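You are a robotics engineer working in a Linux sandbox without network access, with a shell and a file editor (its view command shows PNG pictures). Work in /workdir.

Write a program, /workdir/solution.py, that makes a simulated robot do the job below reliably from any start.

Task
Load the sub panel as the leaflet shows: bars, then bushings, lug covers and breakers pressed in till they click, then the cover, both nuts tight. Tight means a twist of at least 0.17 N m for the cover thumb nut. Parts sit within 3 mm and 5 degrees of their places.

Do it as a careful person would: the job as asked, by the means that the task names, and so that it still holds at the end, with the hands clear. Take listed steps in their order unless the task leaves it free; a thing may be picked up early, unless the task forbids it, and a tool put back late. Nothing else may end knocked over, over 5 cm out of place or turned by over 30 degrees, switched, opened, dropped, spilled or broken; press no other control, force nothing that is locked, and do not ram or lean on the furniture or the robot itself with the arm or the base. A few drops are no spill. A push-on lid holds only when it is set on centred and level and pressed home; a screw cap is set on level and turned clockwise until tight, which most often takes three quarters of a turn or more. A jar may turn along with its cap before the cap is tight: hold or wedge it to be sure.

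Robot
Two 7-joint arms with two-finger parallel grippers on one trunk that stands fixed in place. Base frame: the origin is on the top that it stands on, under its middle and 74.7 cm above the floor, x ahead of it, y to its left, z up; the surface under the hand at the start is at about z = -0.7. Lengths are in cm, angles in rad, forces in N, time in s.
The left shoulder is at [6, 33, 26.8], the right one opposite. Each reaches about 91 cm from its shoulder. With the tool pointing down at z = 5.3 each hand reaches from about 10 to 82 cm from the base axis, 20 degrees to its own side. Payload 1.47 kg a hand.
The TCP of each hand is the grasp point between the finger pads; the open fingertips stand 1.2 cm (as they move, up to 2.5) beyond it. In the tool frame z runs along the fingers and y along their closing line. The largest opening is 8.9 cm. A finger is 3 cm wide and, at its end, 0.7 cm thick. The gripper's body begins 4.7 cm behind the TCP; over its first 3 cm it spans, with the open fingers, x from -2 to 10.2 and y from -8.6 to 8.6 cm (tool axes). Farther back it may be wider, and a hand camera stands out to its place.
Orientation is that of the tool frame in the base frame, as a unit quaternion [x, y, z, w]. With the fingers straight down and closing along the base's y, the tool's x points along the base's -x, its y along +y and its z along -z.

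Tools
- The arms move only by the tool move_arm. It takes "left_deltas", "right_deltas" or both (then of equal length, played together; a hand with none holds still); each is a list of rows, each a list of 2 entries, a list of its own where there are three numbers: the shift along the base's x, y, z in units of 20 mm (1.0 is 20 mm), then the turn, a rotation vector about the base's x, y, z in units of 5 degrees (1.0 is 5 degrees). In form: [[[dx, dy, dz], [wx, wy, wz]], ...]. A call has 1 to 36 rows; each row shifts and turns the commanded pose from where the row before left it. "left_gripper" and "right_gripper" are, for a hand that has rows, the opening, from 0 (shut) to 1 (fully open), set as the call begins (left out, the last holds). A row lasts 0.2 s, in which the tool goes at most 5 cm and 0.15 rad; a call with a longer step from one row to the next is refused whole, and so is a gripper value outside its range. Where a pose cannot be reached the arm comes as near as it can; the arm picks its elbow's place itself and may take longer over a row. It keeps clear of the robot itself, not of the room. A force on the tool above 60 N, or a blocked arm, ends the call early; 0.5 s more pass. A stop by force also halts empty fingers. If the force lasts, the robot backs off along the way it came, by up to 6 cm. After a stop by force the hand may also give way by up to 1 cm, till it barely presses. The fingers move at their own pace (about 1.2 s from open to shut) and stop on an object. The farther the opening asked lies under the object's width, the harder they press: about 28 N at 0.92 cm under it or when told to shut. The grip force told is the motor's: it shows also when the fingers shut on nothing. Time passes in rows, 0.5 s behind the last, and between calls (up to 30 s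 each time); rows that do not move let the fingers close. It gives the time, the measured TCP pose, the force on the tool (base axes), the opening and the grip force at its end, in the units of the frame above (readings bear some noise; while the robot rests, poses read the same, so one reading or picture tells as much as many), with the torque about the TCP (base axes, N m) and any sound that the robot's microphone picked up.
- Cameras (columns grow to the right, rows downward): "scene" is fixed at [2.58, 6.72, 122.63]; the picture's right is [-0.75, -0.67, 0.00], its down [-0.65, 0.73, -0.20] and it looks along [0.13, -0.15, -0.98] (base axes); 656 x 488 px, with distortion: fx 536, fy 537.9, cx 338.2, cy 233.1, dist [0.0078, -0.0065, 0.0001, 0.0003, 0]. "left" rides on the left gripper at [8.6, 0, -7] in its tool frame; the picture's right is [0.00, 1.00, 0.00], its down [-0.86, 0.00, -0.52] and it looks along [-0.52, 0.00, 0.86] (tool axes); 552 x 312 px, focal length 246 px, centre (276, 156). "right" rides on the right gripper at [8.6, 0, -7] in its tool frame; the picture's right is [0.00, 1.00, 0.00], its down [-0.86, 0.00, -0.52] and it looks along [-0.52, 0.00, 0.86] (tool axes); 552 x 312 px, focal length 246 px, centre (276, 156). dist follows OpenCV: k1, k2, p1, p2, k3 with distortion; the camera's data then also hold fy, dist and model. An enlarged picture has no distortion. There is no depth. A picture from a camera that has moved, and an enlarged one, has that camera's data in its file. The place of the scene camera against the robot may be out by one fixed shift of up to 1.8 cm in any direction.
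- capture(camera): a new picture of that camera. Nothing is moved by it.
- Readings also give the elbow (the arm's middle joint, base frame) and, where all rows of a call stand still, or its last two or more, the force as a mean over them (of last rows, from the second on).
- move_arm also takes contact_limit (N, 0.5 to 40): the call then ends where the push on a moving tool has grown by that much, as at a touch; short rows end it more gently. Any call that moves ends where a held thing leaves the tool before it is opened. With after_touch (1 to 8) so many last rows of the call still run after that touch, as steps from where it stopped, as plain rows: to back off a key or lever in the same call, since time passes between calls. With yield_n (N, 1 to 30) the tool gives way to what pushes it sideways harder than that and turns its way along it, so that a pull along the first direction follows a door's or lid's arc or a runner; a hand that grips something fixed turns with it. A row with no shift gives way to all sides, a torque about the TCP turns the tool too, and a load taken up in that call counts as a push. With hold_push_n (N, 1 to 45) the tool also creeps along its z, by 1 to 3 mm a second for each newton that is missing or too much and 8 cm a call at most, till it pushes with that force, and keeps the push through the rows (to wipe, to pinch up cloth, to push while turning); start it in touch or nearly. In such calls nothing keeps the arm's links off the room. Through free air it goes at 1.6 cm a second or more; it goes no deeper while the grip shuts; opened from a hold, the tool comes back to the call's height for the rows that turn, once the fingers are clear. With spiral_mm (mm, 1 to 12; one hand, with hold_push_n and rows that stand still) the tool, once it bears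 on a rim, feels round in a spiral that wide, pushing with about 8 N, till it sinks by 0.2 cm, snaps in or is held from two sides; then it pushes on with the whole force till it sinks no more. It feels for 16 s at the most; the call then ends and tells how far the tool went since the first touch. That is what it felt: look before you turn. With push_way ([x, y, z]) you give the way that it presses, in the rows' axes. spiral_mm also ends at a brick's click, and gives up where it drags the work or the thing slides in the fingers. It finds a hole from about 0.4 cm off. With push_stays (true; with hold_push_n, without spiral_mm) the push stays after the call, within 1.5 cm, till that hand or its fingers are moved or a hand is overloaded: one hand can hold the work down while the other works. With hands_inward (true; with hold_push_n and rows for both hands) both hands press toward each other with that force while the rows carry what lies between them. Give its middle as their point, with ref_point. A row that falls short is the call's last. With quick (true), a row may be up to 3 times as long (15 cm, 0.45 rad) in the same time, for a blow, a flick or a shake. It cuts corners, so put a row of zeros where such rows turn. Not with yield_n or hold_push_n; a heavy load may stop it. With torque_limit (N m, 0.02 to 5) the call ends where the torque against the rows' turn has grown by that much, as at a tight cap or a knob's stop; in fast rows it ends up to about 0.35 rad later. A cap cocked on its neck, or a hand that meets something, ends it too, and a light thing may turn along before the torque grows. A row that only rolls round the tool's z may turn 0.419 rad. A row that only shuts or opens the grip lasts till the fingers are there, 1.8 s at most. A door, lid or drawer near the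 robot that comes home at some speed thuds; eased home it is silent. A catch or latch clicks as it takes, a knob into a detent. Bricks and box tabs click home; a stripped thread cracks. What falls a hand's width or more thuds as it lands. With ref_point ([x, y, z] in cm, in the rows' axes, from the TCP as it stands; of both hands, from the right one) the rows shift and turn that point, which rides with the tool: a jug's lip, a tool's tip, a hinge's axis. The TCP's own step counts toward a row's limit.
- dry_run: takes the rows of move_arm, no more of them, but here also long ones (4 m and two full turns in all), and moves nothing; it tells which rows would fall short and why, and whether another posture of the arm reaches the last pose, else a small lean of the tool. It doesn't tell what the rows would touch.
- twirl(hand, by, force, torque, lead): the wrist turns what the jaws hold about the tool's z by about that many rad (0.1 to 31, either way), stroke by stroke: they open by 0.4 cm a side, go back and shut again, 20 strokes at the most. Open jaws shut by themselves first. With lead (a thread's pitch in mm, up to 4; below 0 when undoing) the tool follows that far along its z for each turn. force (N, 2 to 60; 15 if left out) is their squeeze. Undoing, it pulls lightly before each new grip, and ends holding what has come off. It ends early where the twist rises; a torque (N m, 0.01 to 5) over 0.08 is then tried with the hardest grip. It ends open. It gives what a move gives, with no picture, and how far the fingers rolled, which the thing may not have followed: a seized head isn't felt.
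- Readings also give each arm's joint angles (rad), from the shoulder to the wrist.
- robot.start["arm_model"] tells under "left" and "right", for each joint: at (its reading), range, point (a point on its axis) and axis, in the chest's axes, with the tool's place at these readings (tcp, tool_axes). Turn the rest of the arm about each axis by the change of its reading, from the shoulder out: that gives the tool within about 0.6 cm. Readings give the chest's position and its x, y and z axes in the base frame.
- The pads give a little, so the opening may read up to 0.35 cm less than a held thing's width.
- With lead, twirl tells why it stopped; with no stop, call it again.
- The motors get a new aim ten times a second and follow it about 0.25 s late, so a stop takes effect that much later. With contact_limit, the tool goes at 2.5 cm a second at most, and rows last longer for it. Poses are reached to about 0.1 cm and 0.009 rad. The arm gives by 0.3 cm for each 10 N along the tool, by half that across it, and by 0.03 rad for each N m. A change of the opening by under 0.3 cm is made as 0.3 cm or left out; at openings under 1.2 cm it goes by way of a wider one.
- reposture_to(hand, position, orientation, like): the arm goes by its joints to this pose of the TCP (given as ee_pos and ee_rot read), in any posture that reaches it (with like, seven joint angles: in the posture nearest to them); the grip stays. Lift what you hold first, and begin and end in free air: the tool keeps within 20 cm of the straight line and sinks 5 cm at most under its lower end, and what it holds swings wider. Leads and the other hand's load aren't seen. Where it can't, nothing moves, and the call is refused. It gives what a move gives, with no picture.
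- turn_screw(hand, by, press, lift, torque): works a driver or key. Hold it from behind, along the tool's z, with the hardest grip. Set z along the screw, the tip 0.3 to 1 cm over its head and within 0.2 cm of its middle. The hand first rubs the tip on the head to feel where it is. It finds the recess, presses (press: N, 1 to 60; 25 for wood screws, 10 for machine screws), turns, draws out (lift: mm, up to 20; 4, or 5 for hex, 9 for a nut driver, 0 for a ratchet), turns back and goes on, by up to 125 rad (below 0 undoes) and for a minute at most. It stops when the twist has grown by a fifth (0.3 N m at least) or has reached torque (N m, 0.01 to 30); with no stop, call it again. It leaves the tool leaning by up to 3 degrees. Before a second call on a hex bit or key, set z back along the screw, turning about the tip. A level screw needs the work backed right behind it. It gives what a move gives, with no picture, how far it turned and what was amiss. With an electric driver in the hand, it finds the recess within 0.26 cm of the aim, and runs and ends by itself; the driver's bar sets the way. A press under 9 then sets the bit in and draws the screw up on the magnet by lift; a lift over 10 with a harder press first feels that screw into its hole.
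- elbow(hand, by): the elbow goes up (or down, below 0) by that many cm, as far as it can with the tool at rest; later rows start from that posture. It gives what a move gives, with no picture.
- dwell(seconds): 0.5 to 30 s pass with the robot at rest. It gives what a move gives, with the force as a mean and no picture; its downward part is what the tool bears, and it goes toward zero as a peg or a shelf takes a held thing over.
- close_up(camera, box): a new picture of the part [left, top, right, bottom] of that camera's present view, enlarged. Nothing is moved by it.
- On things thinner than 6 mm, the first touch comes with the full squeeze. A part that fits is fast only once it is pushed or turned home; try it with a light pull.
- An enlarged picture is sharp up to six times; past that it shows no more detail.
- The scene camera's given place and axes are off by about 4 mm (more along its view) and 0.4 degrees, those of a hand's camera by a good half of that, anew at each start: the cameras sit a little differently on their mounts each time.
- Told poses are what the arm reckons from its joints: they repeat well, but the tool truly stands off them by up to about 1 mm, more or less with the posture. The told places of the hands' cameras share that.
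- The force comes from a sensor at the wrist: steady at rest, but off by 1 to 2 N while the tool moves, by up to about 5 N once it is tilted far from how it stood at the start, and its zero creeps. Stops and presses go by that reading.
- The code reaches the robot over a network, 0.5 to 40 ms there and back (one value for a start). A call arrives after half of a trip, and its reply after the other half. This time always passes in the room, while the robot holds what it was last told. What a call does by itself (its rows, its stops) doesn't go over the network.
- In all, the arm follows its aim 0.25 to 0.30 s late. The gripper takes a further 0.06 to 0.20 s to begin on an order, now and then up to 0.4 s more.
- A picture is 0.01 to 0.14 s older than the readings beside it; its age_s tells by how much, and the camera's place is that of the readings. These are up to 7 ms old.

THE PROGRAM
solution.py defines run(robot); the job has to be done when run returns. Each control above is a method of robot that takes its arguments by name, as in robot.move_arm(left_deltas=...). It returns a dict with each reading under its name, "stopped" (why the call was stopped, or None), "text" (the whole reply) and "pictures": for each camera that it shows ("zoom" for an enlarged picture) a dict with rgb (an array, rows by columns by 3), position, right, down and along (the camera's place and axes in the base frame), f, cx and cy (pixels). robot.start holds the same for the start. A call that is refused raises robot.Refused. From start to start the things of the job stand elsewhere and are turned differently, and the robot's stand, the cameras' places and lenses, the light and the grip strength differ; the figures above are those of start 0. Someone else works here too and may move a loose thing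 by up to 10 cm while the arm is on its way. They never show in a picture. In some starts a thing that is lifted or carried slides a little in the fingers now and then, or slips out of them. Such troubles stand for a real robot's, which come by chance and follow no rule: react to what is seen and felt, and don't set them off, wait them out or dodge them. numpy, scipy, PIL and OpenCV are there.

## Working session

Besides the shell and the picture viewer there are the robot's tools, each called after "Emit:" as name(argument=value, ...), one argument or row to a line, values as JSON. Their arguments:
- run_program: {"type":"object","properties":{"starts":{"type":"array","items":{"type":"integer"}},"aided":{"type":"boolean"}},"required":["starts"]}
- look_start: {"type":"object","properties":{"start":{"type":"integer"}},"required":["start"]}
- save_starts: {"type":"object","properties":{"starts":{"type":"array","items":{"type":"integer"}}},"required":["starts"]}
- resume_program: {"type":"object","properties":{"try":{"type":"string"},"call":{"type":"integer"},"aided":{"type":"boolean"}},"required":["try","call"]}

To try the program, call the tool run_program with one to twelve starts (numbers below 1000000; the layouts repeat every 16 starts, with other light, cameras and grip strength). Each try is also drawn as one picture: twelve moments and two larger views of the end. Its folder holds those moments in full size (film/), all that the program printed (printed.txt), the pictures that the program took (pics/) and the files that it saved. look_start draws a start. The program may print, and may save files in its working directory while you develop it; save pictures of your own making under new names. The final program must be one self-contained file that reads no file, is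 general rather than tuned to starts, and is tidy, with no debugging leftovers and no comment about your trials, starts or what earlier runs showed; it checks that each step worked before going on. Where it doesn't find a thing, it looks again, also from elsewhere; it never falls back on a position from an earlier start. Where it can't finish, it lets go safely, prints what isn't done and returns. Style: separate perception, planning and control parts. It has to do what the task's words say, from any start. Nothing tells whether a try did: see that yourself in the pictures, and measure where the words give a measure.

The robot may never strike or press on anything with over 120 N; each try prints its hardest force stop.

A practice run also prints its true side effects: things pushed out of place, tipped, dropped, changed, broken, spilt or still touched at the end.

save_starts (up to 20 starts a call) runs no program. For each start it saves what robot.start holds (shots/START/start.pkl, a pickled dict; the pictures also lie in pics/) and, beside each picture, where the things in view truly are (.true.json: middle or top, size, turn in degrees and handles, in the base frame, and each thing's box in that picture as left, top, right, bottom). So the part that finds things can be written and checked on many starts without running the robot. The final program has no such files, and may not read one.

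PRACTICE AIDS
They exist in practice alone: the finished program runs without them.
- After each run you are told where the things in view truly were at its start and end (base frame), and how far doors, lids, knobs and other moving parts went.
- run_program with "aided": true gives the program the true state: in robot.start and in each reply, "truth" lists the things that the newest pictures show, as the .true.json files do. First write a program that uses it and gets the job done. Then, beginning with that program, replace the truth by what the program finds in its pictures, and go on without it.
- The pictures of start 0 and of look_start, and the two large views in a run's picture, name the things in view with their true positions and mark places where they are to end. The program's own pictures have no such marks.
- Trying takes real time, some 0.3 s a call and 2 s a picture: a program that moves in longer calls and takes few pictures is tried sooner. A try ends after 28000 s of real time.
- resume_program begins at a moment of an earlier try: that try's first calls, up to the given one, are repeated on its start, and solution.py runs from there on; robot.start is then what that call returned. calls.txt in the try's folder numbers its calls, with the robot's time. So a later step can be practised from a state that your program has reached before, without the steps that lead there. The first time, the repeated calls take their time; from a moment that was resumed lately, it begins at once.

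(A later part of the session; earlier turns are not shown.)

```bash
cd /workdir; cat src/a_geometry.py src/b_models.py
```

```text
"""Load the sub panel: bars, bushings, lug covers, breakers, cover and nuts.

The file has five parts: geometry and models, perception, planning, control,
and the job itself. Lengths are in cm, forces in N, poses are 4 x 4 matrices
in the base frame unless a name or comment says otherwise.
"""
import heapq
import itertools
from dataclasses import dataclass, field, replace
from functools import cached_property, lru_cache

import cv2
import numpy as np
from scipy import ndimage
from scipy.spatial import ConvexHull
from scipy.spatial.transform import Rotation

RANDOM = np.random.default_rng(0)


class Trouble(Exception):
    """A step did not work out; the caller may try it another way."""


class Refusal(Trouble):
    """The robot would not take a call; nothing has moved."""


class NoWay(Trouble):
    """No clear way to a posture was found; nothing has moved."""


class Lost(Trouble):
    """The part in question is not where it was thought to be."""


class Stuck(Trouble):
    """No way to go on was found."""


# =============================================================================
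# Geometry
# =============================================================================

def shift(x=0.0, y=0.0, z=0.0):
    pose = np.eye(4)
    pose[:3, 3] = x, y, z
    return pose


def twist(step):
    """The pose of a shift step[:3] and a rotation vector step[3:]."""
    pose = shift(*step[:3])
    pose[:3, :3] = Rotation.from_rotvec(step[3:]).as_matrix()
    return pose


def turn(axis, degrees):
    step = np.zeros(6)
    step[3 + "xyz".index(axis)] = np.radians(degrees)
    return twist(step)


def inverse(pose):
    return np.linalg.inv(pose)


def moved(pose, points):
    """Points (n, 3) carried by one pose, or by each of a stack of poses."""
    return points @ np.swapaxes(pose[..., :3, :3], -1, -2) + pose[..., None, :3, 3]


def gap(start, end):
    """Shift and rotation vector, in base axes, from one pose to another."""
    spin = end[..., :3, :3] @ np.swapaxes(start[..., :3, :3], -1, -2)
    return np.concatenate([end[..., :3, 3] - start[..., :3, 3],
                           Rotation.from_matrix(spin).as_rotvec()], axis=-1)


def nudged(pose, step):
    """The pose after a shift and a turn about its own origin, in base axes."""
    return shift(*pose[:3, 3]) @ twist(step) @ shift(*-pose[:3, 3]) @ pose


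def raised(pose, height):
    return shift(z=height) @ pose


def heading(pose):
    """Direction of the pose's x axis on the table, in degrees."""
    return np.degrees(np.arctan2(pose[1, 0], pose[0, 0]))


def length(vectors):
    return np.linalg.norm(vectors, axis=-1)


def spread(half, spacing):
    """Evenly spaced values from -half to half, both ends included."""
    return np.linspace(-half, half, int(np.ceil(2 * half / spacing)) + 1)


class Shape:
    """A set of boxes and cylinders. One without height is a flat mark."""

    def __init__(self, poses=(), halves=(), rounds=()):
        self.poses = np.reshape(poses, (-1, 4, 4))
        self.halves = np.reshape(halves, (-1, 3)).astype(float)
        self.rounds = np.array(rounds, bool).reshape(-1)

    def __add__(self, other):
        return Shape(np.concatenate([self.poses, other.poses]),
                     np.concatenate([self.halves, other.halves]),
                     np.concatenate([self.rounds, other.rounds]))

    def __getitem__(self, index):
        return Shape(self.poses[index], self.halves[index], self.rounds[index])

    def at(self, pose):
        return Shape(pose @ self.poses, self.halves, self.rounds)

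    def grown(self, margin):
        solid = self.halves[:, 2] > 0
        return Shape(self.poses[solid], self.halves[solid] + margin, self.rounds[solid])

    def near(self, point, reach):
        """Only the solids that may come within reach of a point."""
        local = np.einsum("ki,kij->kj", point - self.poses[:, :3, 3], self.poses[:, :3, :3])
        return self[length(np.maximum(np.abs(local) - self.halves, 0)) < reach]

    def cut(self, height):
        """The solids that reach through a height, drawn out far above and below it."""
        rise = np.abs(self.poses[:, 2, :3])
        through = np.abs(self.poses[:, 2, 3] - height) < (rise * self.halves).sum(1)
        upright = rise[:, 2] > 0.9
        return Shape(self.poses[through], (self.halves + 50 * (rise > 0.9))[through],
                     (self.rounds & upright)[through])

    def solids(self):
        for pose, half, is_round in zip(self.poses, self.halves, self.rounds):
            if half[2] > 0:
                yield pose, half, is_round

    def distance(self, points, reach=10.0):
        """Signed distance of each point from the solids, at most reach."""
        flat = points.reshape(-1, 3).astype(np.float32).T.copy()
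        nearest = np.full(flat.shape[1], reach, np.float32)
        for pose, half, is_round in self.solids():
            bound = np.abs(pose[:3, :3]) @ half + reach
            close = np.flatnonzero((np.abs(flat[0] - np.float32(pose[0, 3])) < bound[0])
                                   & (np.abs(flat[1] - np.float32(pose[1, 3])) < bound[1])
                                   & (np.abs(flat[2] - np.float32(pose[2, 3])) < bound[2]))
            local = pose[:3, :3].T @ (flat[:, close] - pose[:3, 3:])
            over = np.abs(local) - half[:, None]
            if is_round:
                over = np.stack([np.hypot(local[0], local[1]) - half[0], over[2]])
            outside = np.sqrt((np.maximum(over, 0) ** 2).sum(0))
            nearest[close] = np.minimum(nearest[close], outside + np.minimum(over.max(0), 0))
        return nearest.reshape(points.shape[:-1])

    def hides(self, eye, points):
        """Whether a solid lies between the eye and each point."""
        hidden = np.zeros(len(points), bool)
        for pose, half, is_round in self.solids():
            origin = (eye - pose[:3, 3]) @ pose[:3, :3]
            rays = ((points - eye) @ pose[:3, :3]).T + 1e-9
            near = (-np.sign(rays) * half[:, None] - origin[:, None]) / rays
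            far = (np.sign(rays) * half[:, None] - origin[:, None]) / rays
            enter, leave = np.maximum(near.max(0), 0), np.minimum(far.min(0), 1)
            if is_round:
                square = rays[0] ** 2 + rays[1] ** 2
                middle = -(origin[:2] @ rays[:2]) / square
                root = middle ** 2 - (origin[:2] @ origin[:2] - half[0] ** 2) / square
                root = np.sqrt(np.maximum(root, 0))
                enter, leave = np.maximum(enter, middle - root), np.minimum(leave, middle + root)
            hidden |= enter < leave
        return hidden

    def skin(self, spacing):
        """Points all over the surfaces of the solids."""
        parts = []
        for pose, half, is_round in self.solids():
            grid = np.stack(np.meshgrid(*[spread(h, spacing) for h in half]), -1).reshape(-1, 3)
            grid = grid[(np.abs(grid) > half - 1e-6).any(1)]
            if is_round:
                grid[:, :2] *= np.minimum(1, half[0] / (length(grid[:, :2]) + 1e-9))[:, None]
            parts.append(moved(pose, grid))
        return np.concatenate(parts)

    def outline(self, eye, spacing):
        """Points and directions of the edges that show to the eye."""
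        points, tangents = [], []
        for pose, half, is_round in zip(self.poses, self.halves, self.rounds):
            edges = cylinder_edges if is_round else box_edges
            for spots, tangent in edges(half, (eye - pose[:3, 3]) @ pose[:3, :3], spacing):
                points.append(moved(pose, spots))
                tangents.append(np.broadcast_to(tangent, spots.shape) @ pose[:3, :3].T)
        if not points:
            return np.zeros((0, 3)), np.zeros((0, 3))
        points, tangents = np.concatenate(points), np.concatenate(tangents)
        free = ~self.grown(-0.02).hides(eye, points)
        return points[free], tangents[free]


def stations(half, spacing):
    """Places along an edge that keep clear of its ends."""
    count = max(1, int(round(2 * half / spacing)))
    return (np.arange(count) + 0.5 - count / 2) * 2 * max(half - 0.1, half / 2) / count


def box_edges(half, eye, spacing):
    for axis in range(3):
        first, second = (axis + 1) % 3, (axis + 2) % 3
        for signs in itertools.product((-1, 1), repeat=2):
            corner = np.zeros(3)
            corner[[first, second]] = np.array(signs)
            if half[2] == 0:
                shows = corner[2] > 0 and eye[2] > 0
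            else:
                shows = (corner * eye > half)[[first, second]].any()
            if shows and half[axis] > 0.2:
                tangent = np.eye(3)[axis]
                yield corner * half + stations(half[axis], spacing)[:, None] * tangent, tangent


def cylinder_edges(half, eye, spacing):
    radius, up = half[0], np.array([0.0, 0.0, 1.0])
    angles = np.linspace(0, 2 * np.pi, max(8, int(2 * np.pi * radius / spacing)), endpoint=False)
    out = np.stack([np.cos(angles), np.sin(angles), 0 * angles], 1)
    for sign in (1, -1) if half[2] else (1,):
        shows = (sign * eye[2] > half[2]) | ((out @ eye > radius) & (half[2] > 0))
        yield out[shows] * radius + sign * half[2] * up, np.cross(up, out[shows])
    away = np.hypot(eye[0], eye[1])
    if half[2] > 0.2 and away > 2 * radius:
        for sign in (1, -1):
            angle = np.arctan2(eye[1], eye[0]) + sign * np.arccos(radius / away)
            foot = radius * np.array([np.cos(angle), np.sin(angle), 0])
            yield foot + stations(half[2], spacing)[:, None] * up, up


def box(x, y, z):
    """A box from a (low, high) pair, or from a half width, along each axis."""
    ends = np.array([sorted(a) if np.ndim(a) else (-a, a) for a in (x, y, z)], float)
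    return Shape(shift(*ends.mean(1)), (ends[:, 1] - ends[:, 0]) / 2, [False])


def cylinder(x, y, diameter, z):
    return Shape(shift(x, y, np.mean(z)), [diameter / 2, diameter / 2, (z[1] - z[0]) / 2], [True])


def union(shapes):
    return sum(shapes, Shape())


# =============================================================================
# Models: the panel, its parts and the robot
# =============================================================================
# The panel's frame lies on the table under its middle. Its x runs along the
# row of breakers, away from the lugs; its y points to the neutral bar.

FLOOR, PAN, RIM = 2.1, 4.5, 8.9
PITCH = 2.54
PIN_X, PIN_Y, POST_TOP = 5.5, 6.3, 4.5
HOLE_X, HOLE_Y = 12.6, 3.0
LUG_X, LUG_Y, LUG_FOOT = -12.78, 2.6, 3.9
STUDS, STUD_TOP = ((-13.6, 7.1), (13.6, -7.1)), 10.6
COVER_THICK, KNOB_Y = 0.25, 5.0
SHOULDER, FACE = 4.19, 5.58
LABEL_Y = (-0.61, 1.21)
# The row of breakers: each label, its middle in pitches and its poles.
WAYS = (("60 A", -3.0, 2), ("20 A", -1.5, 1), ("15 A", -0.5, 1),
        ("30 A", 1.0, 2), ("GFI", 2.5, 1), ("15 A", 3.5, 1))

LABELS = union(box((x * PITCH - n * PITCH / 2 + 0.19, x * PITCH + n * PITCH / 2 - 0.19),
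                   LABEL_Y, (PAN, PAN)) for _, x, n in WAYS)
CASE = union([box(15.25, (8.5 * s, 8.75 * s), (FLOOR - 0.2, RIM)) for s in (-1, 1)]
             + [box((15.0 * s, 15.25 * s), 8.75, (FLOOR - 0.2, RIM)) for s in (-1, 1)]
             + [box(15.0, 8.5, (FLOOR - 0.2, FLOOR))])
BATTENS = union(box((6.7 * s, 10.3 * s), 10.5, (0, FLOOR - 0.2)) for s in (-1, 1))
INSIDE = union(
    [box(10.35, 3.9, (FLOOR, PAN)), box((-13.55, -10.35), 3.9, (FLOOR, LUG_FOOT))]
    + [box(10.35, (3.9 * s, 4.15 * s), (FLOOR, 5.3)) for s in (-1, 1)]
    + [box((x * PITCH - 0.07, x * PITCH + 0.07), (2.03, 3.25), (PAN, 5.6))
       for x in np.arange(-3.5, 4)]
    + [cylinder(PIN_X * a, PIN_Y * b, d, z) for a in (-1, 1) for b in (-1, 1)
       for d, z in ((1.4, (FLOOR, POST_TOP)), (0.5, (POST_TOP, 5.7)))]
    + [box((LUG_X - 0.7, LUG_X + 0.7), (LUG_Y * s - 0.7, LUG_Y * s + 0.7), (LUG_FOOT, 5.3))
       for s in (-1, 1)]
    + [cylinder(HOLE_X, HOLE_Y * s, 2.2, (FLOOR, FLOOR)) for s in (-1, 1)]
    + [cylinder(x, y, d, z) for x, y in STUDS
       for d, z in ((1.4, (FLOOR, RIM)), (0.6, (RIM, STUD_TOP)))])
PANEL = CASE + INSIDE + LABELS

# The leaflet's frame lies under the middle of its front edge, x pointing behind it.
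LEAFLET_FACE = box((0, 29.7), 21.0, (-0.2, 0)).at(turn("y", -62))
LEAFLET = LEAFLET_FACE + box((7, 19.5), 16.0, (0, 12)) + box((0.5, 19.5), 21.0, (0, 1))


# How paints show: hue in degrees, saturation, and the log of their lightness against the table.
PAINTS = {"black": (0, 0, -0.8), "grey": (0, 0, 0.2), "white": (0, 0, 0.65),
          "steel": (35, 0.1, 0.2), "copper": (21, 0.68, 0.1), "yellow": (43, 0.84, 0.55),
          "red": (4, 0.74, -0.2), "orange": (21, 0.73, 0.2), "blue": (222, 0.65, -0.15),
          "green": (128, 0.44, -0.5)}


@dataclass(frozen=True, eq=False)
class Kind:
    """A kind of part. Its frame lies under its middle when it stands as it will in the panel."""

    name: str
    shape: Shape
    paints: tuple   # the colours of its first solids
    rests: tuple    # the turns from upright into each outline that it can show on the table
    twins: tuple    # the turns about its middle that change that outline little
    folds: int      # how many ways round it fits its place; 0 if any way does
    faces: tuple    # boxes and cylinders that the fingers may take across their y
    holds: tuple    # places (x, y, z) for the fingertips that leave it free to go into the panel
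    leans: tuple = (0,)     # and the angles by which the fingers may lean there

    @cached_property
    def corners(self):
        points = self.shape.skin(0.5)
        return points[ConvexHull(points).vertices]

    @cached_property
    def middle(self):
        return shift(*(self.corners.min(0) + self.corners.max(0)) / 2)

    @cached_property
    def size(self):
        return round(float(self.shape.halves[0].prod() * self.shape.halves[0, 1]), 1)

    def lying(self, attitude):
        """Its pose in that attitude with its middle over the origin and its lowest point at 0."""
        pose = attitude @ inverse(self.middle)
        return raised(pose, -moved(pose, self.corners)[:, 2].min())

    @cached_property
    def spins(self):
        """The turns about its z that make no difference to it."""
        return np.array([turn("z", a) for a in range(0, 360, 360 // (self.folds or 36))])

    @cached_property
    def attitudes(self):
        """One turn from upright for each face that it can lie on."""
        turns = [rest @ twin for rest in self.rests for twin in self.twins]
        return list({tuple(np.round(t[2, :3]).astype(int)): t for t in turns[::-1]}.values())

    def is_usual(self, pose):
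        """Whether it lies as such parts mostly do: in its first rest, or the mirror of it."""
        return pose[2, 2] > -0.5 and abs(pose[2, :3] @ self.rests[0][2, :3]) > 0.9

    def nearest_spin(self, pose, like):
        """Of the poses that make no difference to it, the one most like another."""
        step = 360 / (self.folds or 36000)
        return pose @ turn("z", step * round(heading(inverse(pose) @ like) / step))

    def lookalikes(self, pose):
        return [pose @ self.middle @ twin @ inverse(self.middle) for twin in self.twins]


SAME, QUARTER = np.eye(4), turn("z", 90)
ON_SIDE, ON_END, OVER = turn("y", 90), turn("x", 90), turn("x", 180)


def breaker(name, poles, body, toggle, extra=Shape()):
    """The slot that takes the stab is at the +y end; the toggle is nearer the other."""
    side = poles * PITCH / 2 - 0.05
    block, crown = box(side, 3.79, (0, SHOULDER)), box(side - 0.02, 2.18, (SHOULDER, FACE))
    marks = union(box((x - 0.15, x + 0.15), (-3.79, -1.7), (0, 0)).at(OVER)
                  + cylinder(x, -3.08, 0.69, (SHOULDER, SHOULDER)) for x in spread(side - 1.22, 3.0))
    shape = block + box(side - 0.68, (-1.16, -0.33), (FACE, 6.55)) + crown + marks + extra
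    faces = (crown, block, box(3.79, side, (0, SHOULDER)).at(QUARTER),
             box(side, (0, FACE), (-2.18, -0.8)).at(ON_END))
    return Kind(name, shape, (body, toggle), (ON_SIDE, SAME, ON_END), (SAME, turn("z", 180)), 1,
                faces, ((max(0.0, 1.7 - side), 0, SHOULDER + 0.15),))


def bar(name, metal):
    block = box(7.0, 0.55, (0, 1.6))
    holes = union(cylinder(PIN_X * s, 0, 0.6, (0.8, 0.8)) for s in (-1, 1))
    slots = union(box((x - 0.25, x + 0.25), 0.05, (1.6, 1.6)) for x in range(-4, 5))
    return Kind(name, block + slots + (holes + holes.at(OVER)).at(shift(z=0.8)), (metal,), (SAME, ON_END), (SAME, OVER), 2,
                (block, box(7.0, (0, 1.6), 0.55).at(ON_END)), tuple((x, 0, 0.7) for x in (0, -2, 2)))


NEUTRAL_BAR, GROUND_BAR = bar("neutral bar", "grey"), bar("ground bar", "copper")
BREAKERS = {"60 A": breaker("60 A breaker", 2, "black", "red"),
            "30 A": breaker("30 A breaker", 2, "grey", "green"),
            "20 A": breaker("20 A breaker", 1, "grey", "orange"),
            "15 A": breaker("15 A breaker", 1, "black", "blue"),
            "GFI": breaker("GFI breaker", 1, "white", "black", box(0.45, (0.13, 0.69), (FACE, 5.75)))}
HEAD, DISC = cylinder(0, 0, 2.9, (0.8, 2.2)), cylinder(0, 0, 2.64, (0.35, 1.5))
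BUSHING = Kind("bushing", union(
    [HEAD, cylinder(0, 0, 2.1, (0, 0.8)), cylinder(0, 0, 2.6, (2.3, 2.3)),
     cylinder(0, 0, 1.6, (2.3, 2.3)), cylinder(0, 0, 1.6, (0, 0)).at(OVER)]),
    ("black",), (SAME, ON_SIDE, OVER), (SAME, OVER), 0, (HEAD,), ((0, 0, 1.55),), (0, -10, 10))
CUBE = box(1.04, 1.04, (0, 2.08))
LUG_COVER = Kind("lug cover", CUBE + box(1.05, 1.05, (1.8, 1.8)) + box(0.75, 0.75, (0, 0)).at(OVER),
                 ("yellow",), (SAME,), (SAME, OVER, *(turn(a, d) for a in "xy" for d in (-90, 90))),
                 4, (CUBE,), ((0, 0, 1.1),), (0, -10, 10))
NUT = Kind("thumb nut", union(
    [DISC, cylinder(0, 0, 1.3, (0, 0.35)), cylinder(0, 0, 0.64, (1.5, 1.5)),
     cylinder(0, 0, 0.64, (0, 0)).at(OVER)]),
    ("steel",), (SAME, ON_SIDE), (SAME, OVER), 0, (DISC,), ((0, 0, 0.5),))
KNOBS = tuple(cylinder(0, KNOB_Y * s, 2.17, (1.4, 2.5)) for s in (-1, 1))
COVER = Kind("cover", union(
    [box(15.55, 9.05, (0, COVER_THICK)), *KNOBS, box(10.2, 2.35, (COVER_THICK, COVER_THICK))]
    + [cylinder(0, KNOB_Y * s, 1.35, (COVER_THICK, 1.4)) for s in (-1, 1)]
    + [cylinder(x, y, 0.82, (COVER_THICK, COVER_THICK)) for x, y in STUDS]),
    ("grey", "black"), (SAME,), (SAME,), 2, KNOBS[:1], ((0, -KNOB_Y, COVER_THICK + 0.1),))


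@dataclass(frozen=True, eq=False)
class Seat:
    """A place in the panel for a part."""

    kind: Kind
    pose: np.ndarray    # in the panel's frame
    lead: float         # how far above its place the part first meets the panel
    clicks: bool = False
    proud: float = 0.0  # how far above its place the gripper still has to be well clear
    thread: float = 0.0  # how far it is screwed down
    aside: float = 0.0  # how far along x it keeps from its neighbour on the way down


# The steps of the leaflet, in their order.
SEATS = (Seat(NEUTRAL_BAR, shift(0, PIN_Y, POST_TOP), 1.2),
         Seat(GROUND_BAR, shift(0, -PIN_Y, POST_TOP), 1.2),
         *(Seat(BUSHING, shift(HOLE_X, y, FLOOR - 0.8), 0.8, True, 0.4) for y in (HOLE_Y, -HOLE_Y)),
         *(Seat(LUG_COVER, shift(LUG_X, y, LUG_FOOT), 1.4, True, 0.3) for y in (LUG_Y, -LUG_Y)),
         *(Seat(BREAKERS[label], shift(x * PITCH, 0, PAN), 1.1, True, aside=0.4)
           for label, x, _ in WAYS),
         Seat(COVER, shift(z=RIM), STUD_TOP - RIM),
         *(Seat(NUT, shift(x, y, RIM + COVER_THICK), STUD_TOP - RIM - COVER_THICK, thread=0.6)
           for x, y in STUDS))
KINDS = tuple(dict.fromkeys(seat.kind for seat in SEATS))

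# What belongs to the robot's stand: the camera mast and the arms' base plates.
MAST = (cylinder(0, 0, 11.0, (-2, 9)) + box((-11, 7.5), 3.0, (9, 12))
        + cylinder(0, 0, 5.0, (0, 70)).at(shift(-0.5, 0, 11) @ turn("y", -12))
        + box((-24, 0), 9.0, (70, 92)))
PLATES = union(box((-4, 13.6), (26.4 * s, 39.6 * s), (-2, 0))
               + cylinder(6, 33 * s, 12.8, (0, 1.2)) for s in (-1, 1))
COLUMNS = union(cylinder(6, 33 * s, 11.0, (0, 32)) for s in (-1, 1))

# The robot lets neither hand come nearer to the columns than this.
KEEP_OUT = union(cylinder(6, 33 * s, d, (-5, top)) for s in (-1, 1) for d, top in ((14.4, 32), (15.8, 8)))

OPEN = 8.88
CAMERA = np.array([[0, -0.8555, -0.5178, 8.6], [1, 0, 0, 0],
                   [0, -0.5178, 0.8555, -7.0], [0, 0, 0, 1]])
# The pads of the fully open fingers, as the camera sees them.
PADS = union(box(1.47, (4.47 * s, 5.27 * s), (-2.6, 1.15)) for s in (-1, 1))
# Capsules round the right arm standing straight up, from its shoulder: the
# number of joints before the link, two ends and a radius.
LINKS = ((0, (0, 0, -22), (0, 0, -11), 5.0),
         (1, (0, 0, -11), (0, 0, 0), 5.0), (1, (0, 0, 0), (0, 5, 0), 5.2),
         (2, (0, 8.5, 0), (0, 8.5, 11), 5.2), (2, (0, 8.5, 11), (0, 0, 15), 5.0),
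         (3, (0, 0, 17), (5, 0, 28.5), 5.0), (3, (5.25, 0, 29.3), (5.25, -4, 29.3), 5.0),
         (4, (5.25, -8.5, 29.3), (-1, -8, 39), 4.6), (4, (-1, -8, 39), (-2.5, 0, 42), 4.6),
         (4, (-2.5, 0, 42), (-2.5, 0, 49), 4.5),
         (5, (-2.5, 0, 49), (-2.5, -6.5, 58), 3.6), (5, (-2.5, -6.5, 58), (-2.5, -6, 63.5), 4.0),
         (6, (-2.5, -4, 63.5), (-2.5, 0, 63.5), 4.6), (6, (-2.5, 0, 63.5), (-10.1, 0, 62), 4.5),
         (6, (-10.1, 0, 61), (-10.1, 0, 71), 4.3))


def fingertip(opening):
    """How far the fingertips stand beyond the TCP; they swing on 5.5 cm links."""
    return np.sqrt(5.5 ** 2 - (opening / 2 - 0.89) ** 2) - 3.0


def strut(start, end, half_x, half_thick):
    """A box between two (y, z) places of the tool frame."""
    (y, z), along = np.add(start, end) / 2, np.subtract(end, start)
    angle = np.degrees(np.arctan2(along[1], along[0]))
    return box(half_x, length(along) / 2, half_thick).at(shift(0, y, z) @ turn("x", angle))


def fingers_shape(opening):
    y, tip = opening / 2, fingertip(opening)
    elbow = (np.interp(opening, (0, 2.9, 5.3, OPEN), (4.8, 6.1, 7.1, 8.2)),
             np.interp(opening, (0, 2.9, 5.3, OPEN), (-4.0, -4.5, -5.3, -6.8)))
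    joint, heel = (y + 1.05, tip - 4.6), (y + 2.9, tip - 6.2)
    finger = (box(1.5, (y, y + 0.75), (tip - 3.9, tip))
              + box(0.85, (y + 0.75, y + 1.25), (tip - 3.9, tip - 1.0))
              + box(1.4, (y + 0.3, y + 1.7), (tip - 5.3, tip - 3.9))
              + strut(joint, heel, 1.3, 0.65) + strut(heel, elbow, 0.7, 0.6)
              + strut(np.add(elbow, (0.1, 0.4)), (3.5, -9.3), 0.7, 0.55)
              + strut(joint, (2.0, -7.6), 1.4, 0.6))
    return finger + finger.at(turn("z", 180))


HOUSING = (box(2.6, 5.2, (-8.0, -4.7)) + box(3.5, 5.2, (-15.0, -8.0))
           + box((-5.7, -3.3), 1.7, (-11.8, -7.8)))
CAMERA_CASE = box(1.3, 1.3, (-2.7, -0.2)).at(CAMERA) + box((3.5, 8), 0.6, (-12, -8.5))


@lru_cache(maxsize=None)
def gripper_points(opening, spacing=0.8):
    return np.concatenate([fingers_shape(opening).skin(spacing), HOUSING.skin(2 * spacing),
                           CAMERA_CASE.skin(2 * spacing)])
```

```bash
cd /workdir; cat src/c1_vision.py src/c9_scene.py
```

```text
# =============================================================================
# Perception: pictures, and models fitted to their edges
# =============================================================================

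class Lens:
    """What is learnt of one camera: how it sits on its hand, and how it shows colours."""

    def __init__(self):
        self.fix = np.eye(4)
        self.table, self.grey = np.array([-0.15, -0.25]), np.zeros(2)

    @property
    def contrast(self):
        return length(self.table - self.grey)

    def learn_colours(self, views):
        """Most of what shows over the work area is either green table or grey."""
        area = np.stack(np.meshgrid(np.arange(15, 60), np.arange(-50, 50), 0), -1).reshape(-1, 3)
        colours = np.concatenate([v.colours(area[v.sees(area)]) for v in views
                                  if v.lens is self and v.sees(area).any()])
        tints = tint(colours[(colours.max(1) > 40) & (colours.max(1) < 240)])
        is_table = tints.sum(1) < np.percentile(tints.sum(1), 60)
        for _ in range(5):
            self.table, self.grey = (np.median(tints[k], axis=0) for k in (is_table, ~is_table))
            is_table = length(tints - self.table) < length(tints - self.grey)


class View:
    """A picture from a hand's camera, and where it was taken from."""

    def __init__(self, shot, lens, tool, opening):
        self.rgb, self.lens, self.tool = shot["rgb"], lens, tool
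        self.told = shift(*shot["position"])
        axes = np.transpose([shot["right"], shot["down"], shot["along"]])
        self.told[:3, :3] = Rotation.from_matrix(axes).as_matrix()
        self.focal, self.centre = shot["f"], np.array([shot["cx"], shot["cy"]]) - 0.5
        self.fingers = fingers_shape(opening).grown(0.15).at(tool)

    @property
    def camera(self):
        return self.told @ self.lens.fix

    @property
    def eye(self):
        return self.camera[:3, 3]

    @cached_property
    def smooth(self):
        return cv2.GaussianBlur(self.rgb.astype(np.float32), (0, 0), 0.8)

    @cached_property
    def grain(self):
        """The slope that a faint edge has to beat."""
        return 2.5 * float(np.median(length(self.smooth[::3, 2:] - self.smooth[::3, :-2]))) + 2

    @cached_property
    def edge_field(self):
        """For each pixel the direction across its edge, as a vector of twice the angle."""
        dx, dy = (cv2.Sobel(self.smooth, -1, *order) / 4 for order in ((1, 0), (0, 1)))
        xx, yy, xy = ((a * b).sum(2) for a, b in ((dx, dx), (dy, dy), (dx, dy)))
        return np.dstack([xx - yy, 2 * xy]) / (xx + yy + 2 * self.grain ** 2)[..., None]

    def blurred_edges(self, width):
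        return cv2.GaussianBlur(self.edge_field, (0, 0), width) * max(1, 0.8 * width)

    def project(self, points):
        camera = self.camera
        local = (points - camera[:3, 3]) @ camera[:3, :3]
        return self.centre + self.focal * local[..., :2] / np.maximum(local[..., 2:], 1e-3)

    def rays(self, pixels):
        local = (pixels - self.centre) / self.focal
        return np.concatenate([local, np.ones_like(local[..., :1])], -1) @ self.camera[:3, :3].T

    def on_level(self, pixels, height):
        """The points at that height which the pixels show."""
        rays = self.rays(pixels)
        return self.eye + rays * (height - self.eye[2]) / np.minimum(rays[..., 2:], -1e-3)

    def scale(self, point):
        """Pixels to the cm at a point."""
        return self.focal / max(1.0, (point - self.eye) @ self.camera[:3, 2])

    def frames(self, pixels, border=3):
        return ((pixels > border) & (pixels < np.array(self.rgb.shape[1::-1]) - border - 1)).all(-1)

    def sees(self, points, blockers=Shape()):
        seen = self.frames(self.project(points))
        seen[seen] = ~(self.fingers + blockers).hides(self.eye, points[seen])
        return seen

    def colours(self, points):
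        return sample(self.rgb, self.project(points)[None])[0].astype(float)

    def covered(self, shape):
        """A mask of the pixels that the solids cover."""
        mask, camera = np.zeros(self.rgb.shape[:2], np.uint8), self.camera
        for k, half in enumerate(shape.halves):
            points = shape[k].skin(max(half.min(), half.max() / 4))
            points = points[(points - camera[:3, 3]) @ camera[:3, 2] > 2]
            if len(points):
                cv2.fillConvexPoly(mask, cv2.convexHull(np.int32(self.project(points))), 1)
        return mask.astype(bool)

    @cached_property
    def bare_colour(self):
        """The colour of the bare table here, or None if too little of it shows."""
        colours = self.smooth[::3, ::3].reshape(-1, 3)
        bare = length(tint(colours) - self.lens.table) < 0.3 * self.lens.contrast
        return np.median(colours[bare], axis=0) if bare.mean() > 0.03 else None

    @cached_property
    def clutter(self):
        """0 where the picture shows bare table, 1 where it shows anything else."""
        if self.bare_colour is None:
            return np.ones(self.rgb.shape[:2], np.float32)
        off = length(tint(self.smooth) - tint(self.bare_colour)) / self.lens.contrast
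        dark = 1 - 2 * self.smooth[..., 1] / self.bare_colour[1]
        robot = self.covered(self.fingers + MAST + COLUMNS)
        return np.maximum.reduce([2.5 * off - 0.6, 3 * dark - 0.7, robot]).clip(0, 1).astype("f4")

    def likeness(self, points, paint):
        """From 0 to 1, how much each point looks like the paint."""
        hue, saturation, lightness = PAINTS[paint]
        colours = self.colours(points)
        balanced = np.float32(colours / np.exp(np.insert(self.lens.grey, 1, 0)))
        hues, saturations, _ = cv2.cvtColor(balanced[None], cv2.COLOR_RGB2HSV)[0].T
        chroma = saturations * np.exp(1j * np.radians(hues - hue))
        off = np.hypot((chroma.real - saturation) / (0.11 + 0.12 * saturation), chroma.imag / 0.11)
        if self.bare_colour is not None:
            light = np.log((colours.max(1) + 1) / self.bare_colour[1])
            off = np.hypot(off, (np.maximum(light, -0.8) - lightness) / 0.5)
        return np.exp(-off ** 2 / 2) * sample(self.clutter, self.project(points)[None])[0]


def tint(rgb):
    """Red and blue against green, on a scale that brightness does not change."""
    logs = np.log(rgb + 6.0)
    return logs[..., ::2] - logs[..., 1:2]


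def sample(image, pixels):
    """The image between its pixels, at an array (rows, columns, 2) of places."""
    return cv2.remap(image, pixels.astype(np.float32), None, cv2.INTER_LINEAR,
                     borderMode=cv2.BORDER_REPLICATE)


def edge_normals(view, points, tangents):
    """Where edge points show in the view, and the direction across each edge."""
    pixels = view.project(points)
    along = view.project(points + 0.05 * tangents) - pixels
    along /= length(along)[..., None] + 1e-9
    return pixels, along[..., ::-1] * (1, -1)


def visible_edges(view, shape, pose, blockers, spacing):
    """Edge points and their directions, in the shape's frame, that the view shows."""
    points, tangents = shape.outline(moved(inverse(pose), view.eye[None])[0], spacing)
    seen = view.sees(moved(pose, points), blockers)
    return points[seen], tangents[seen]


def nearest_edges(view, pixels, normals, reach):
    """How far along its normal the likeliest edge lies from each pixel, and how clear it is."""
    steps = np.arange(-int(2 * reach) - 3, int(2 * reach) + 4) / 2
    line = pixels[:, None] + steps[:, None] * normals[:, None]
    aside = normals[:, None, ::-1] * (1.5, -1.5)
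    profile = sum(sample(view.smooth, line + k * aside) for k in (-1, 0, 1)) / 3
    slope = length(profile[:, 4:] - profile[:, :-4])
    before, here, after = slope[:, :-2], slope[:, 1:-1], slope[:, 2:]
    clear = np.where((here >= before) & (here > after), here ** 2 / (here ** 2 + view.grain ** 2), 0)
    best = np.argmax(clear * here ** 0.3 * np.exp(-(steps[3:-3] / reach) ** 2), axis=1)
    before, here, after, clear = (a[np.arange(len(best)), best] for a in (before, here, after, clear))
    between = 0.25 * (after - before) / np.maximum(2 * here - before - after, 1e-6)
    return steps[3:-3][best] + np.clip(between, -0.25, 0.25), clear


def edge_equations(view, pose, points, tangents, reach):
    """For each edge point: its miss in pixels, its weight, and how pose and lens move it."""
    placed, camera = moved(pose, points), view.camera
    pixels, normals = edge_normals(view, placed, tangents @ pose[:3, :3].T)
    misses, clear = nearest_edges(view, pixels, normals, reach)
    local = (placed - camera[:3, 3]) @ camera[:3, :3]
    across = np.concatenate([normals, -(normals * local[:, :2] / local[:, 2:]).sum(1)[:, None]], 1)
    across *= view.focal / local[:, 2:]
    pull = across @ camera[:3, :3].T
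    by_pose = np.concatenate([pull, np.cross(placed - pose[:3, 3], pull)], 1)
    by_lens = -np.concatenate([across, np.cross(local, across)], 1)
    return misses, clear, by_pose, by_lens


def robust_step(slopes, misses, weights, reach, drift, leeway):
    """The step that explains the misses best, where going far beyond the leeway costs."""
    step, stiffness = np.zeros(len(leeway)), 1 / np.maximum(leeway, 1e-5) ** 2
    for width in (reach, reach / 2, reach / 3):
        trust = weights / (1 + ((misses - slopes @ step) / width) ** 2) ** 2
        normal = slopes.T @ (slopes * trust[:, None]) + np.diag(stiffness)
        step = np.linalg.solve(normal, slopes.T @ (trust * misses) - stiffness * drift)
    return step


def fit(shape, pose, views, leeway, blockers=Shape(), reach=0.4, spacing=0.3, frame=SAME):
    """Draw a pose onto the edges in the views, from up to about reach cm away.

    The leeway tells how far it may go along and about each axis of the frame.
    Gives the pose and the share of its edges that the views bear out.
    """
    prior, support, axes = pose, 0.0, np.kron(np.eye(2), frame[:3, :3])
    for stage, share in enumerate((1, 0.7, 0.5, 0.35, 0.25, 0.15, 0.1)):
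        if stage in (0, 3):
            edges = [(v, *visible_edges(v, shape, pose, blockers, spacing)) for v in views]
            edges = [e for e in edges if len(e[1]) > 3]
        if not edges:
            return pose, 0.0
        scales = np.array([view.scale(pose[:3, 3]) for view, _, _ in edges])
        reaches = np.maximum(1.5, max(0.04, share * reach) * scales)
        rows = [edge_equations(v, pose, p, t, r) for (v, p, t), r in zip(edges, reaches)]
        misses, clear, slopes, _ = map(np.concatenate, zip(*rows))
        pose = nudged(pose, axes @ robust_step(slopes @ axes, misses, clear, np.mean(reaches),
                                               gap(prior, pose) @ axes, np.array(leeway, float)))
        allowed = np.repeat(np.maximum(1.3, 0.045 * scales), [len(p) for _, p, _ in edges])
        support = float(np.mean(clear * (np.abs(misses) < allowed)))
    return pose, support


def edge_evidence(shape, poses, views, blockers=Shape(), blur=0.15, spacing=0.5):
    """How well the views bear out each edge point, at each of many poses near the first."""
    evidence = [np.zeros((len(poses), 1))]
    for view in views:
        points, tangents = visible_edges(view, shape, poses[0], blockers, spacing)
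        if len(points) < 4:
            continue
        doubled = view.blurred_edges(round(max(0.6, blur * view.scale(poses[0][:3, 3])), 1))
        pixels, n = edge_normals(view, moved(poses, points),
                                 tangents @ np.swapaxes(poses[:, :3, :3], 1, 2))
        found = sample(doubled, pixels)
        evidence.append((found[..., 0] * (n[..., 0] ** 2 - n[..., 1] ** 2)
                         + found[..., 1] * 2 * n[..., 0] * n[..., 1]) * view.frames(pixels))
    return np.hstack(evidence)


def search(shape, pose, views, scatter, blockers=Shape(), blur=0.3, spacing=0.5, frame=SAME):
    """The best pose among random ones about a guess, drawn ever closer."""
    guesses, axes = pose[None], np.kron(np.eye(2), frame[:3, :3])
    for share in (1, 0.4, 0.15):
        steps = (RANDOM.uniform(-share, share, (700, 6)) * scatter) @ axes.T
        steps[0] = 0
        poses = guesses[np.arange(len(steps)) % len(guesses)].copy()
        poses[:, :3, :3] = Rotation.from_rotvec(steps[:, 3:]).as_matrix() @ poses[:, :3, :3]
        poses[:, :3, 3] += steps[:, :3]
        scores = edge_evidence(shape, poses, views, blockers, blur * share ** 0.5, spacing).sum(1)
        guesses = poses[np.argsort(-scores)[:6]]
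    return guesses[0]


def pad_edges(view):
    """The edges of the open fingers' pads that the view shows, in the tool's frame."""
    points, tangents = PADS.outline(moved(inverse(view.tool), view.eye[None])[0], 0.6)
    seen = view.frames(view.project(moved(view.tool, points))) & (points[:, 2] > -2.4)
    return points[seen], tangents[seen]


def calibrate(pose, stations):
    """Fit the panel's pose together with the way each camera sits on its hand.

    Each station holds the views from one posture, in which the arm may be a little off.
    The panel shows how a camera is turned; the open fingers beside it show where it is.
    """
    fits = [fit(PANEL, search(PANEL, pose, views, (0.8, 0.8, 0.8, 0, 0, 0.015), blur=0.4, spacing=1.2),
                views, (1, 1, 1, 0.1, 0.1, 0.1), spacing=0.8) for views in stations]
    stations = [views for views, (_, support) in zip(stations, fits) if support > 0.5]
    if len(stations) < 4:
        raise Trouble("the panel does not show clearly")
    offsets = np.array([gap(pose, seen)[:3] for seen, support in fits if support > 0.5])
    lenses = list(dict.fromkeys(views[0].lens for views in stations))
    leeway = np.array([9, 9, 9, 0, 0, 1] + [0.3, 0.3, 0.3, 0.01, 0.01, 0.01] * len(lenses)
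                      + [0.05] * offsets.size)

    def equations(view, owner, edges, reach, station=None):
        misses, clear, by_pose, by_lens = edge_equations(
            view, owner, *edges, max(1.5, reach * view.scale(owner[:3, 3])))
        slopes = ([by_pose * (station is not None)] + [by_lens * (k is view.lens) for k in lenses]
                  + [by_pose[:, :3] * (k == station) for k in range(len(stations))])
        return np.hstack(slopes), misses, clear

    for stage, reach in enumerate((0.3, 0.25, 0.4, 0.3, 0.2, 0.15, 0.1, 0.1)):
        rows = []
        for station, views in enumerate(stations):
            seen = shift(*offsets[station]) @ pose
            for view in views:
                edges, pads = visible_edges(view, PANEL, seen, Shape(), 0.6), pad_edges(view)
                if len(edges[0]) > 3:
                    rows.append(equations(view, seen, edges, reach, station))
                if len(pads[0]) > 3 and stage > 1:
                    rows.append(equations(view, view.tool, pads, reach))
        drift = np.concatenate([np.zeros(6), *(gap(SAME, k.fix) for k in lenses), *offsets])
        step = robust_step(*map(np.concatenate, zip(*rows)), 25 * reach, drift, leeway)
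        pose, offsets = nudged(pose, step[:6]), offsets + step[-offsets.size:].reshape(-1, 3)
        for lens, change in zip(lenses, step[6:-offsets.size].reshape(-1, 6)):
            lens.fix = lens.fix @ twist(change)
    return pose


# =============================================================================
# Perception: what is known of the work
# =============================================================================

@dataclass(eq=False)
class Part:
    kind: Kind
    pose: np.ndarray
    seated: bool = False

    @property
    def shape(self):
        return self.kind.shape.at(self.pose)

    @property
    def middle(self):
        return (self.pose @ self.kind.middle)[:3, 3]


@dataclass
class Scene:
    """The table with all that is known to be on it."""

    table: float = -0.6
    top: Shape = None
    panel: np.ndarray = None
    fixtures: Shape = field(default_factory=Shape)
    rest: Shape = field(default_factory=Shape)      # whatever the cover lay on
    strays: Shape = field(default_factory=Shape)    # things seen, but not known for what they are
    parts: list = field(default_factory=list)

    def things(self, but=None):
        """All that stands on the table and is known for what it is, except one part."""
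        shapes = [MAST, PLATES, self.fixtures] + [p.shape for p in self.parts if p is not but]
        if self.panel is not None:
            shapes.append((CASE + INSIDE + BATTENS).at(self.panel))
        return union(shapes)

    def footprints(self):
        """What is known to hide the table."""
        return self.things() + COLUMNS + box(15.25, 8.75, (0, RIM)).at(self.panel)

    def obstacles(self, but=None):
        return self.things(but) + self.rest + self.strays

    def room(self, but=None, headroom=0.0):
        """The obstacles together with the table top and the wall behind it."""
        return (self.obstacles(but) + box(200, 200, (-50, self.table + headroom))
                + box((75, 200), 200, (0, 200)))

    def ground(self, kind, pose):
        """The table's height by a part; one that lies on it shows that best."""
        lowest = moved(pose, kind.corners)[:, 2].min()
        return lowest if lowest < self.table + 0.3 else self.table

    def settled(self, kind, pose):
        """The pose of a part that has come straight down on the table from a pose."""
        return raised(pose, self.table - moved(pose, kind.corners)[:, 2].min())

    def loaded_panel(self):
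        """The panel with its seated parts, in its own frame."""
        return PANEL + union(p.shape for p in self.parts if p.seated).at(inverse(self.panel))

    def missing(self):
        kinds = [seat.kind for seat in SEATS]
        for part in self.parts:
            kinds.remove(part.kind)
        return kinds

    def loose(self, kind):
        return [p for p in self.parts if p.kind is kind and not p.seated]

    def correct(self, part, kind, pose):
        """Note where a part lies. If it was mistaken for another, so was that one for it."""
        part.pose = pose
        if kind in self.missing():
            part.kind = kind
        elif self.loose(kind):
            self.loose(kind)[0].kind, part.kind = part.kind, kind

    def is_there(self, part, views):
        """Whether the views still show a part where it was, or do not show that place."""
        views = showing(views, part.middle, 7, 250 if part.kind is COVER else 10)
        blockers = self.things(part).near(part.middle, 12)
        return not views or min(judge(part.kind, part.pose, views, blockers, 1)[1:]) > 0.3

    def review(self, views, area):
        """Bring what is known of an area of the table up to date."""
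        self.parts[:] = [p for p in self.parts if p.seated or area.distance(p.middle) > -3
                         or self.is_there(p, views)]
        if COVER in self.missing():
            cover = find_cover(TableMap(views, self.table, area.grown(20), 0.5), self.footprints())
            self.parts += [] if cover is None else [Part(COVER, cover)]
        chart = TableMap(views, self.table, area, 0.25)
        wanted = [kind for kind in self.missing() if kind is not COVER]
        self.parts += [Part(*found) for found in find_parts(chart, wanted, self.footprints())]
        self.strays = (chart.unexplained(self.footprints(), self.top)
                       + self.strays[area.distance(self.strays.poses[:, :3, 3]) > -3])
        for cover in self.loose(COVER):
            self.rest = box(14, 7.5, (-3, -0.1)).at(cover.pose)
```

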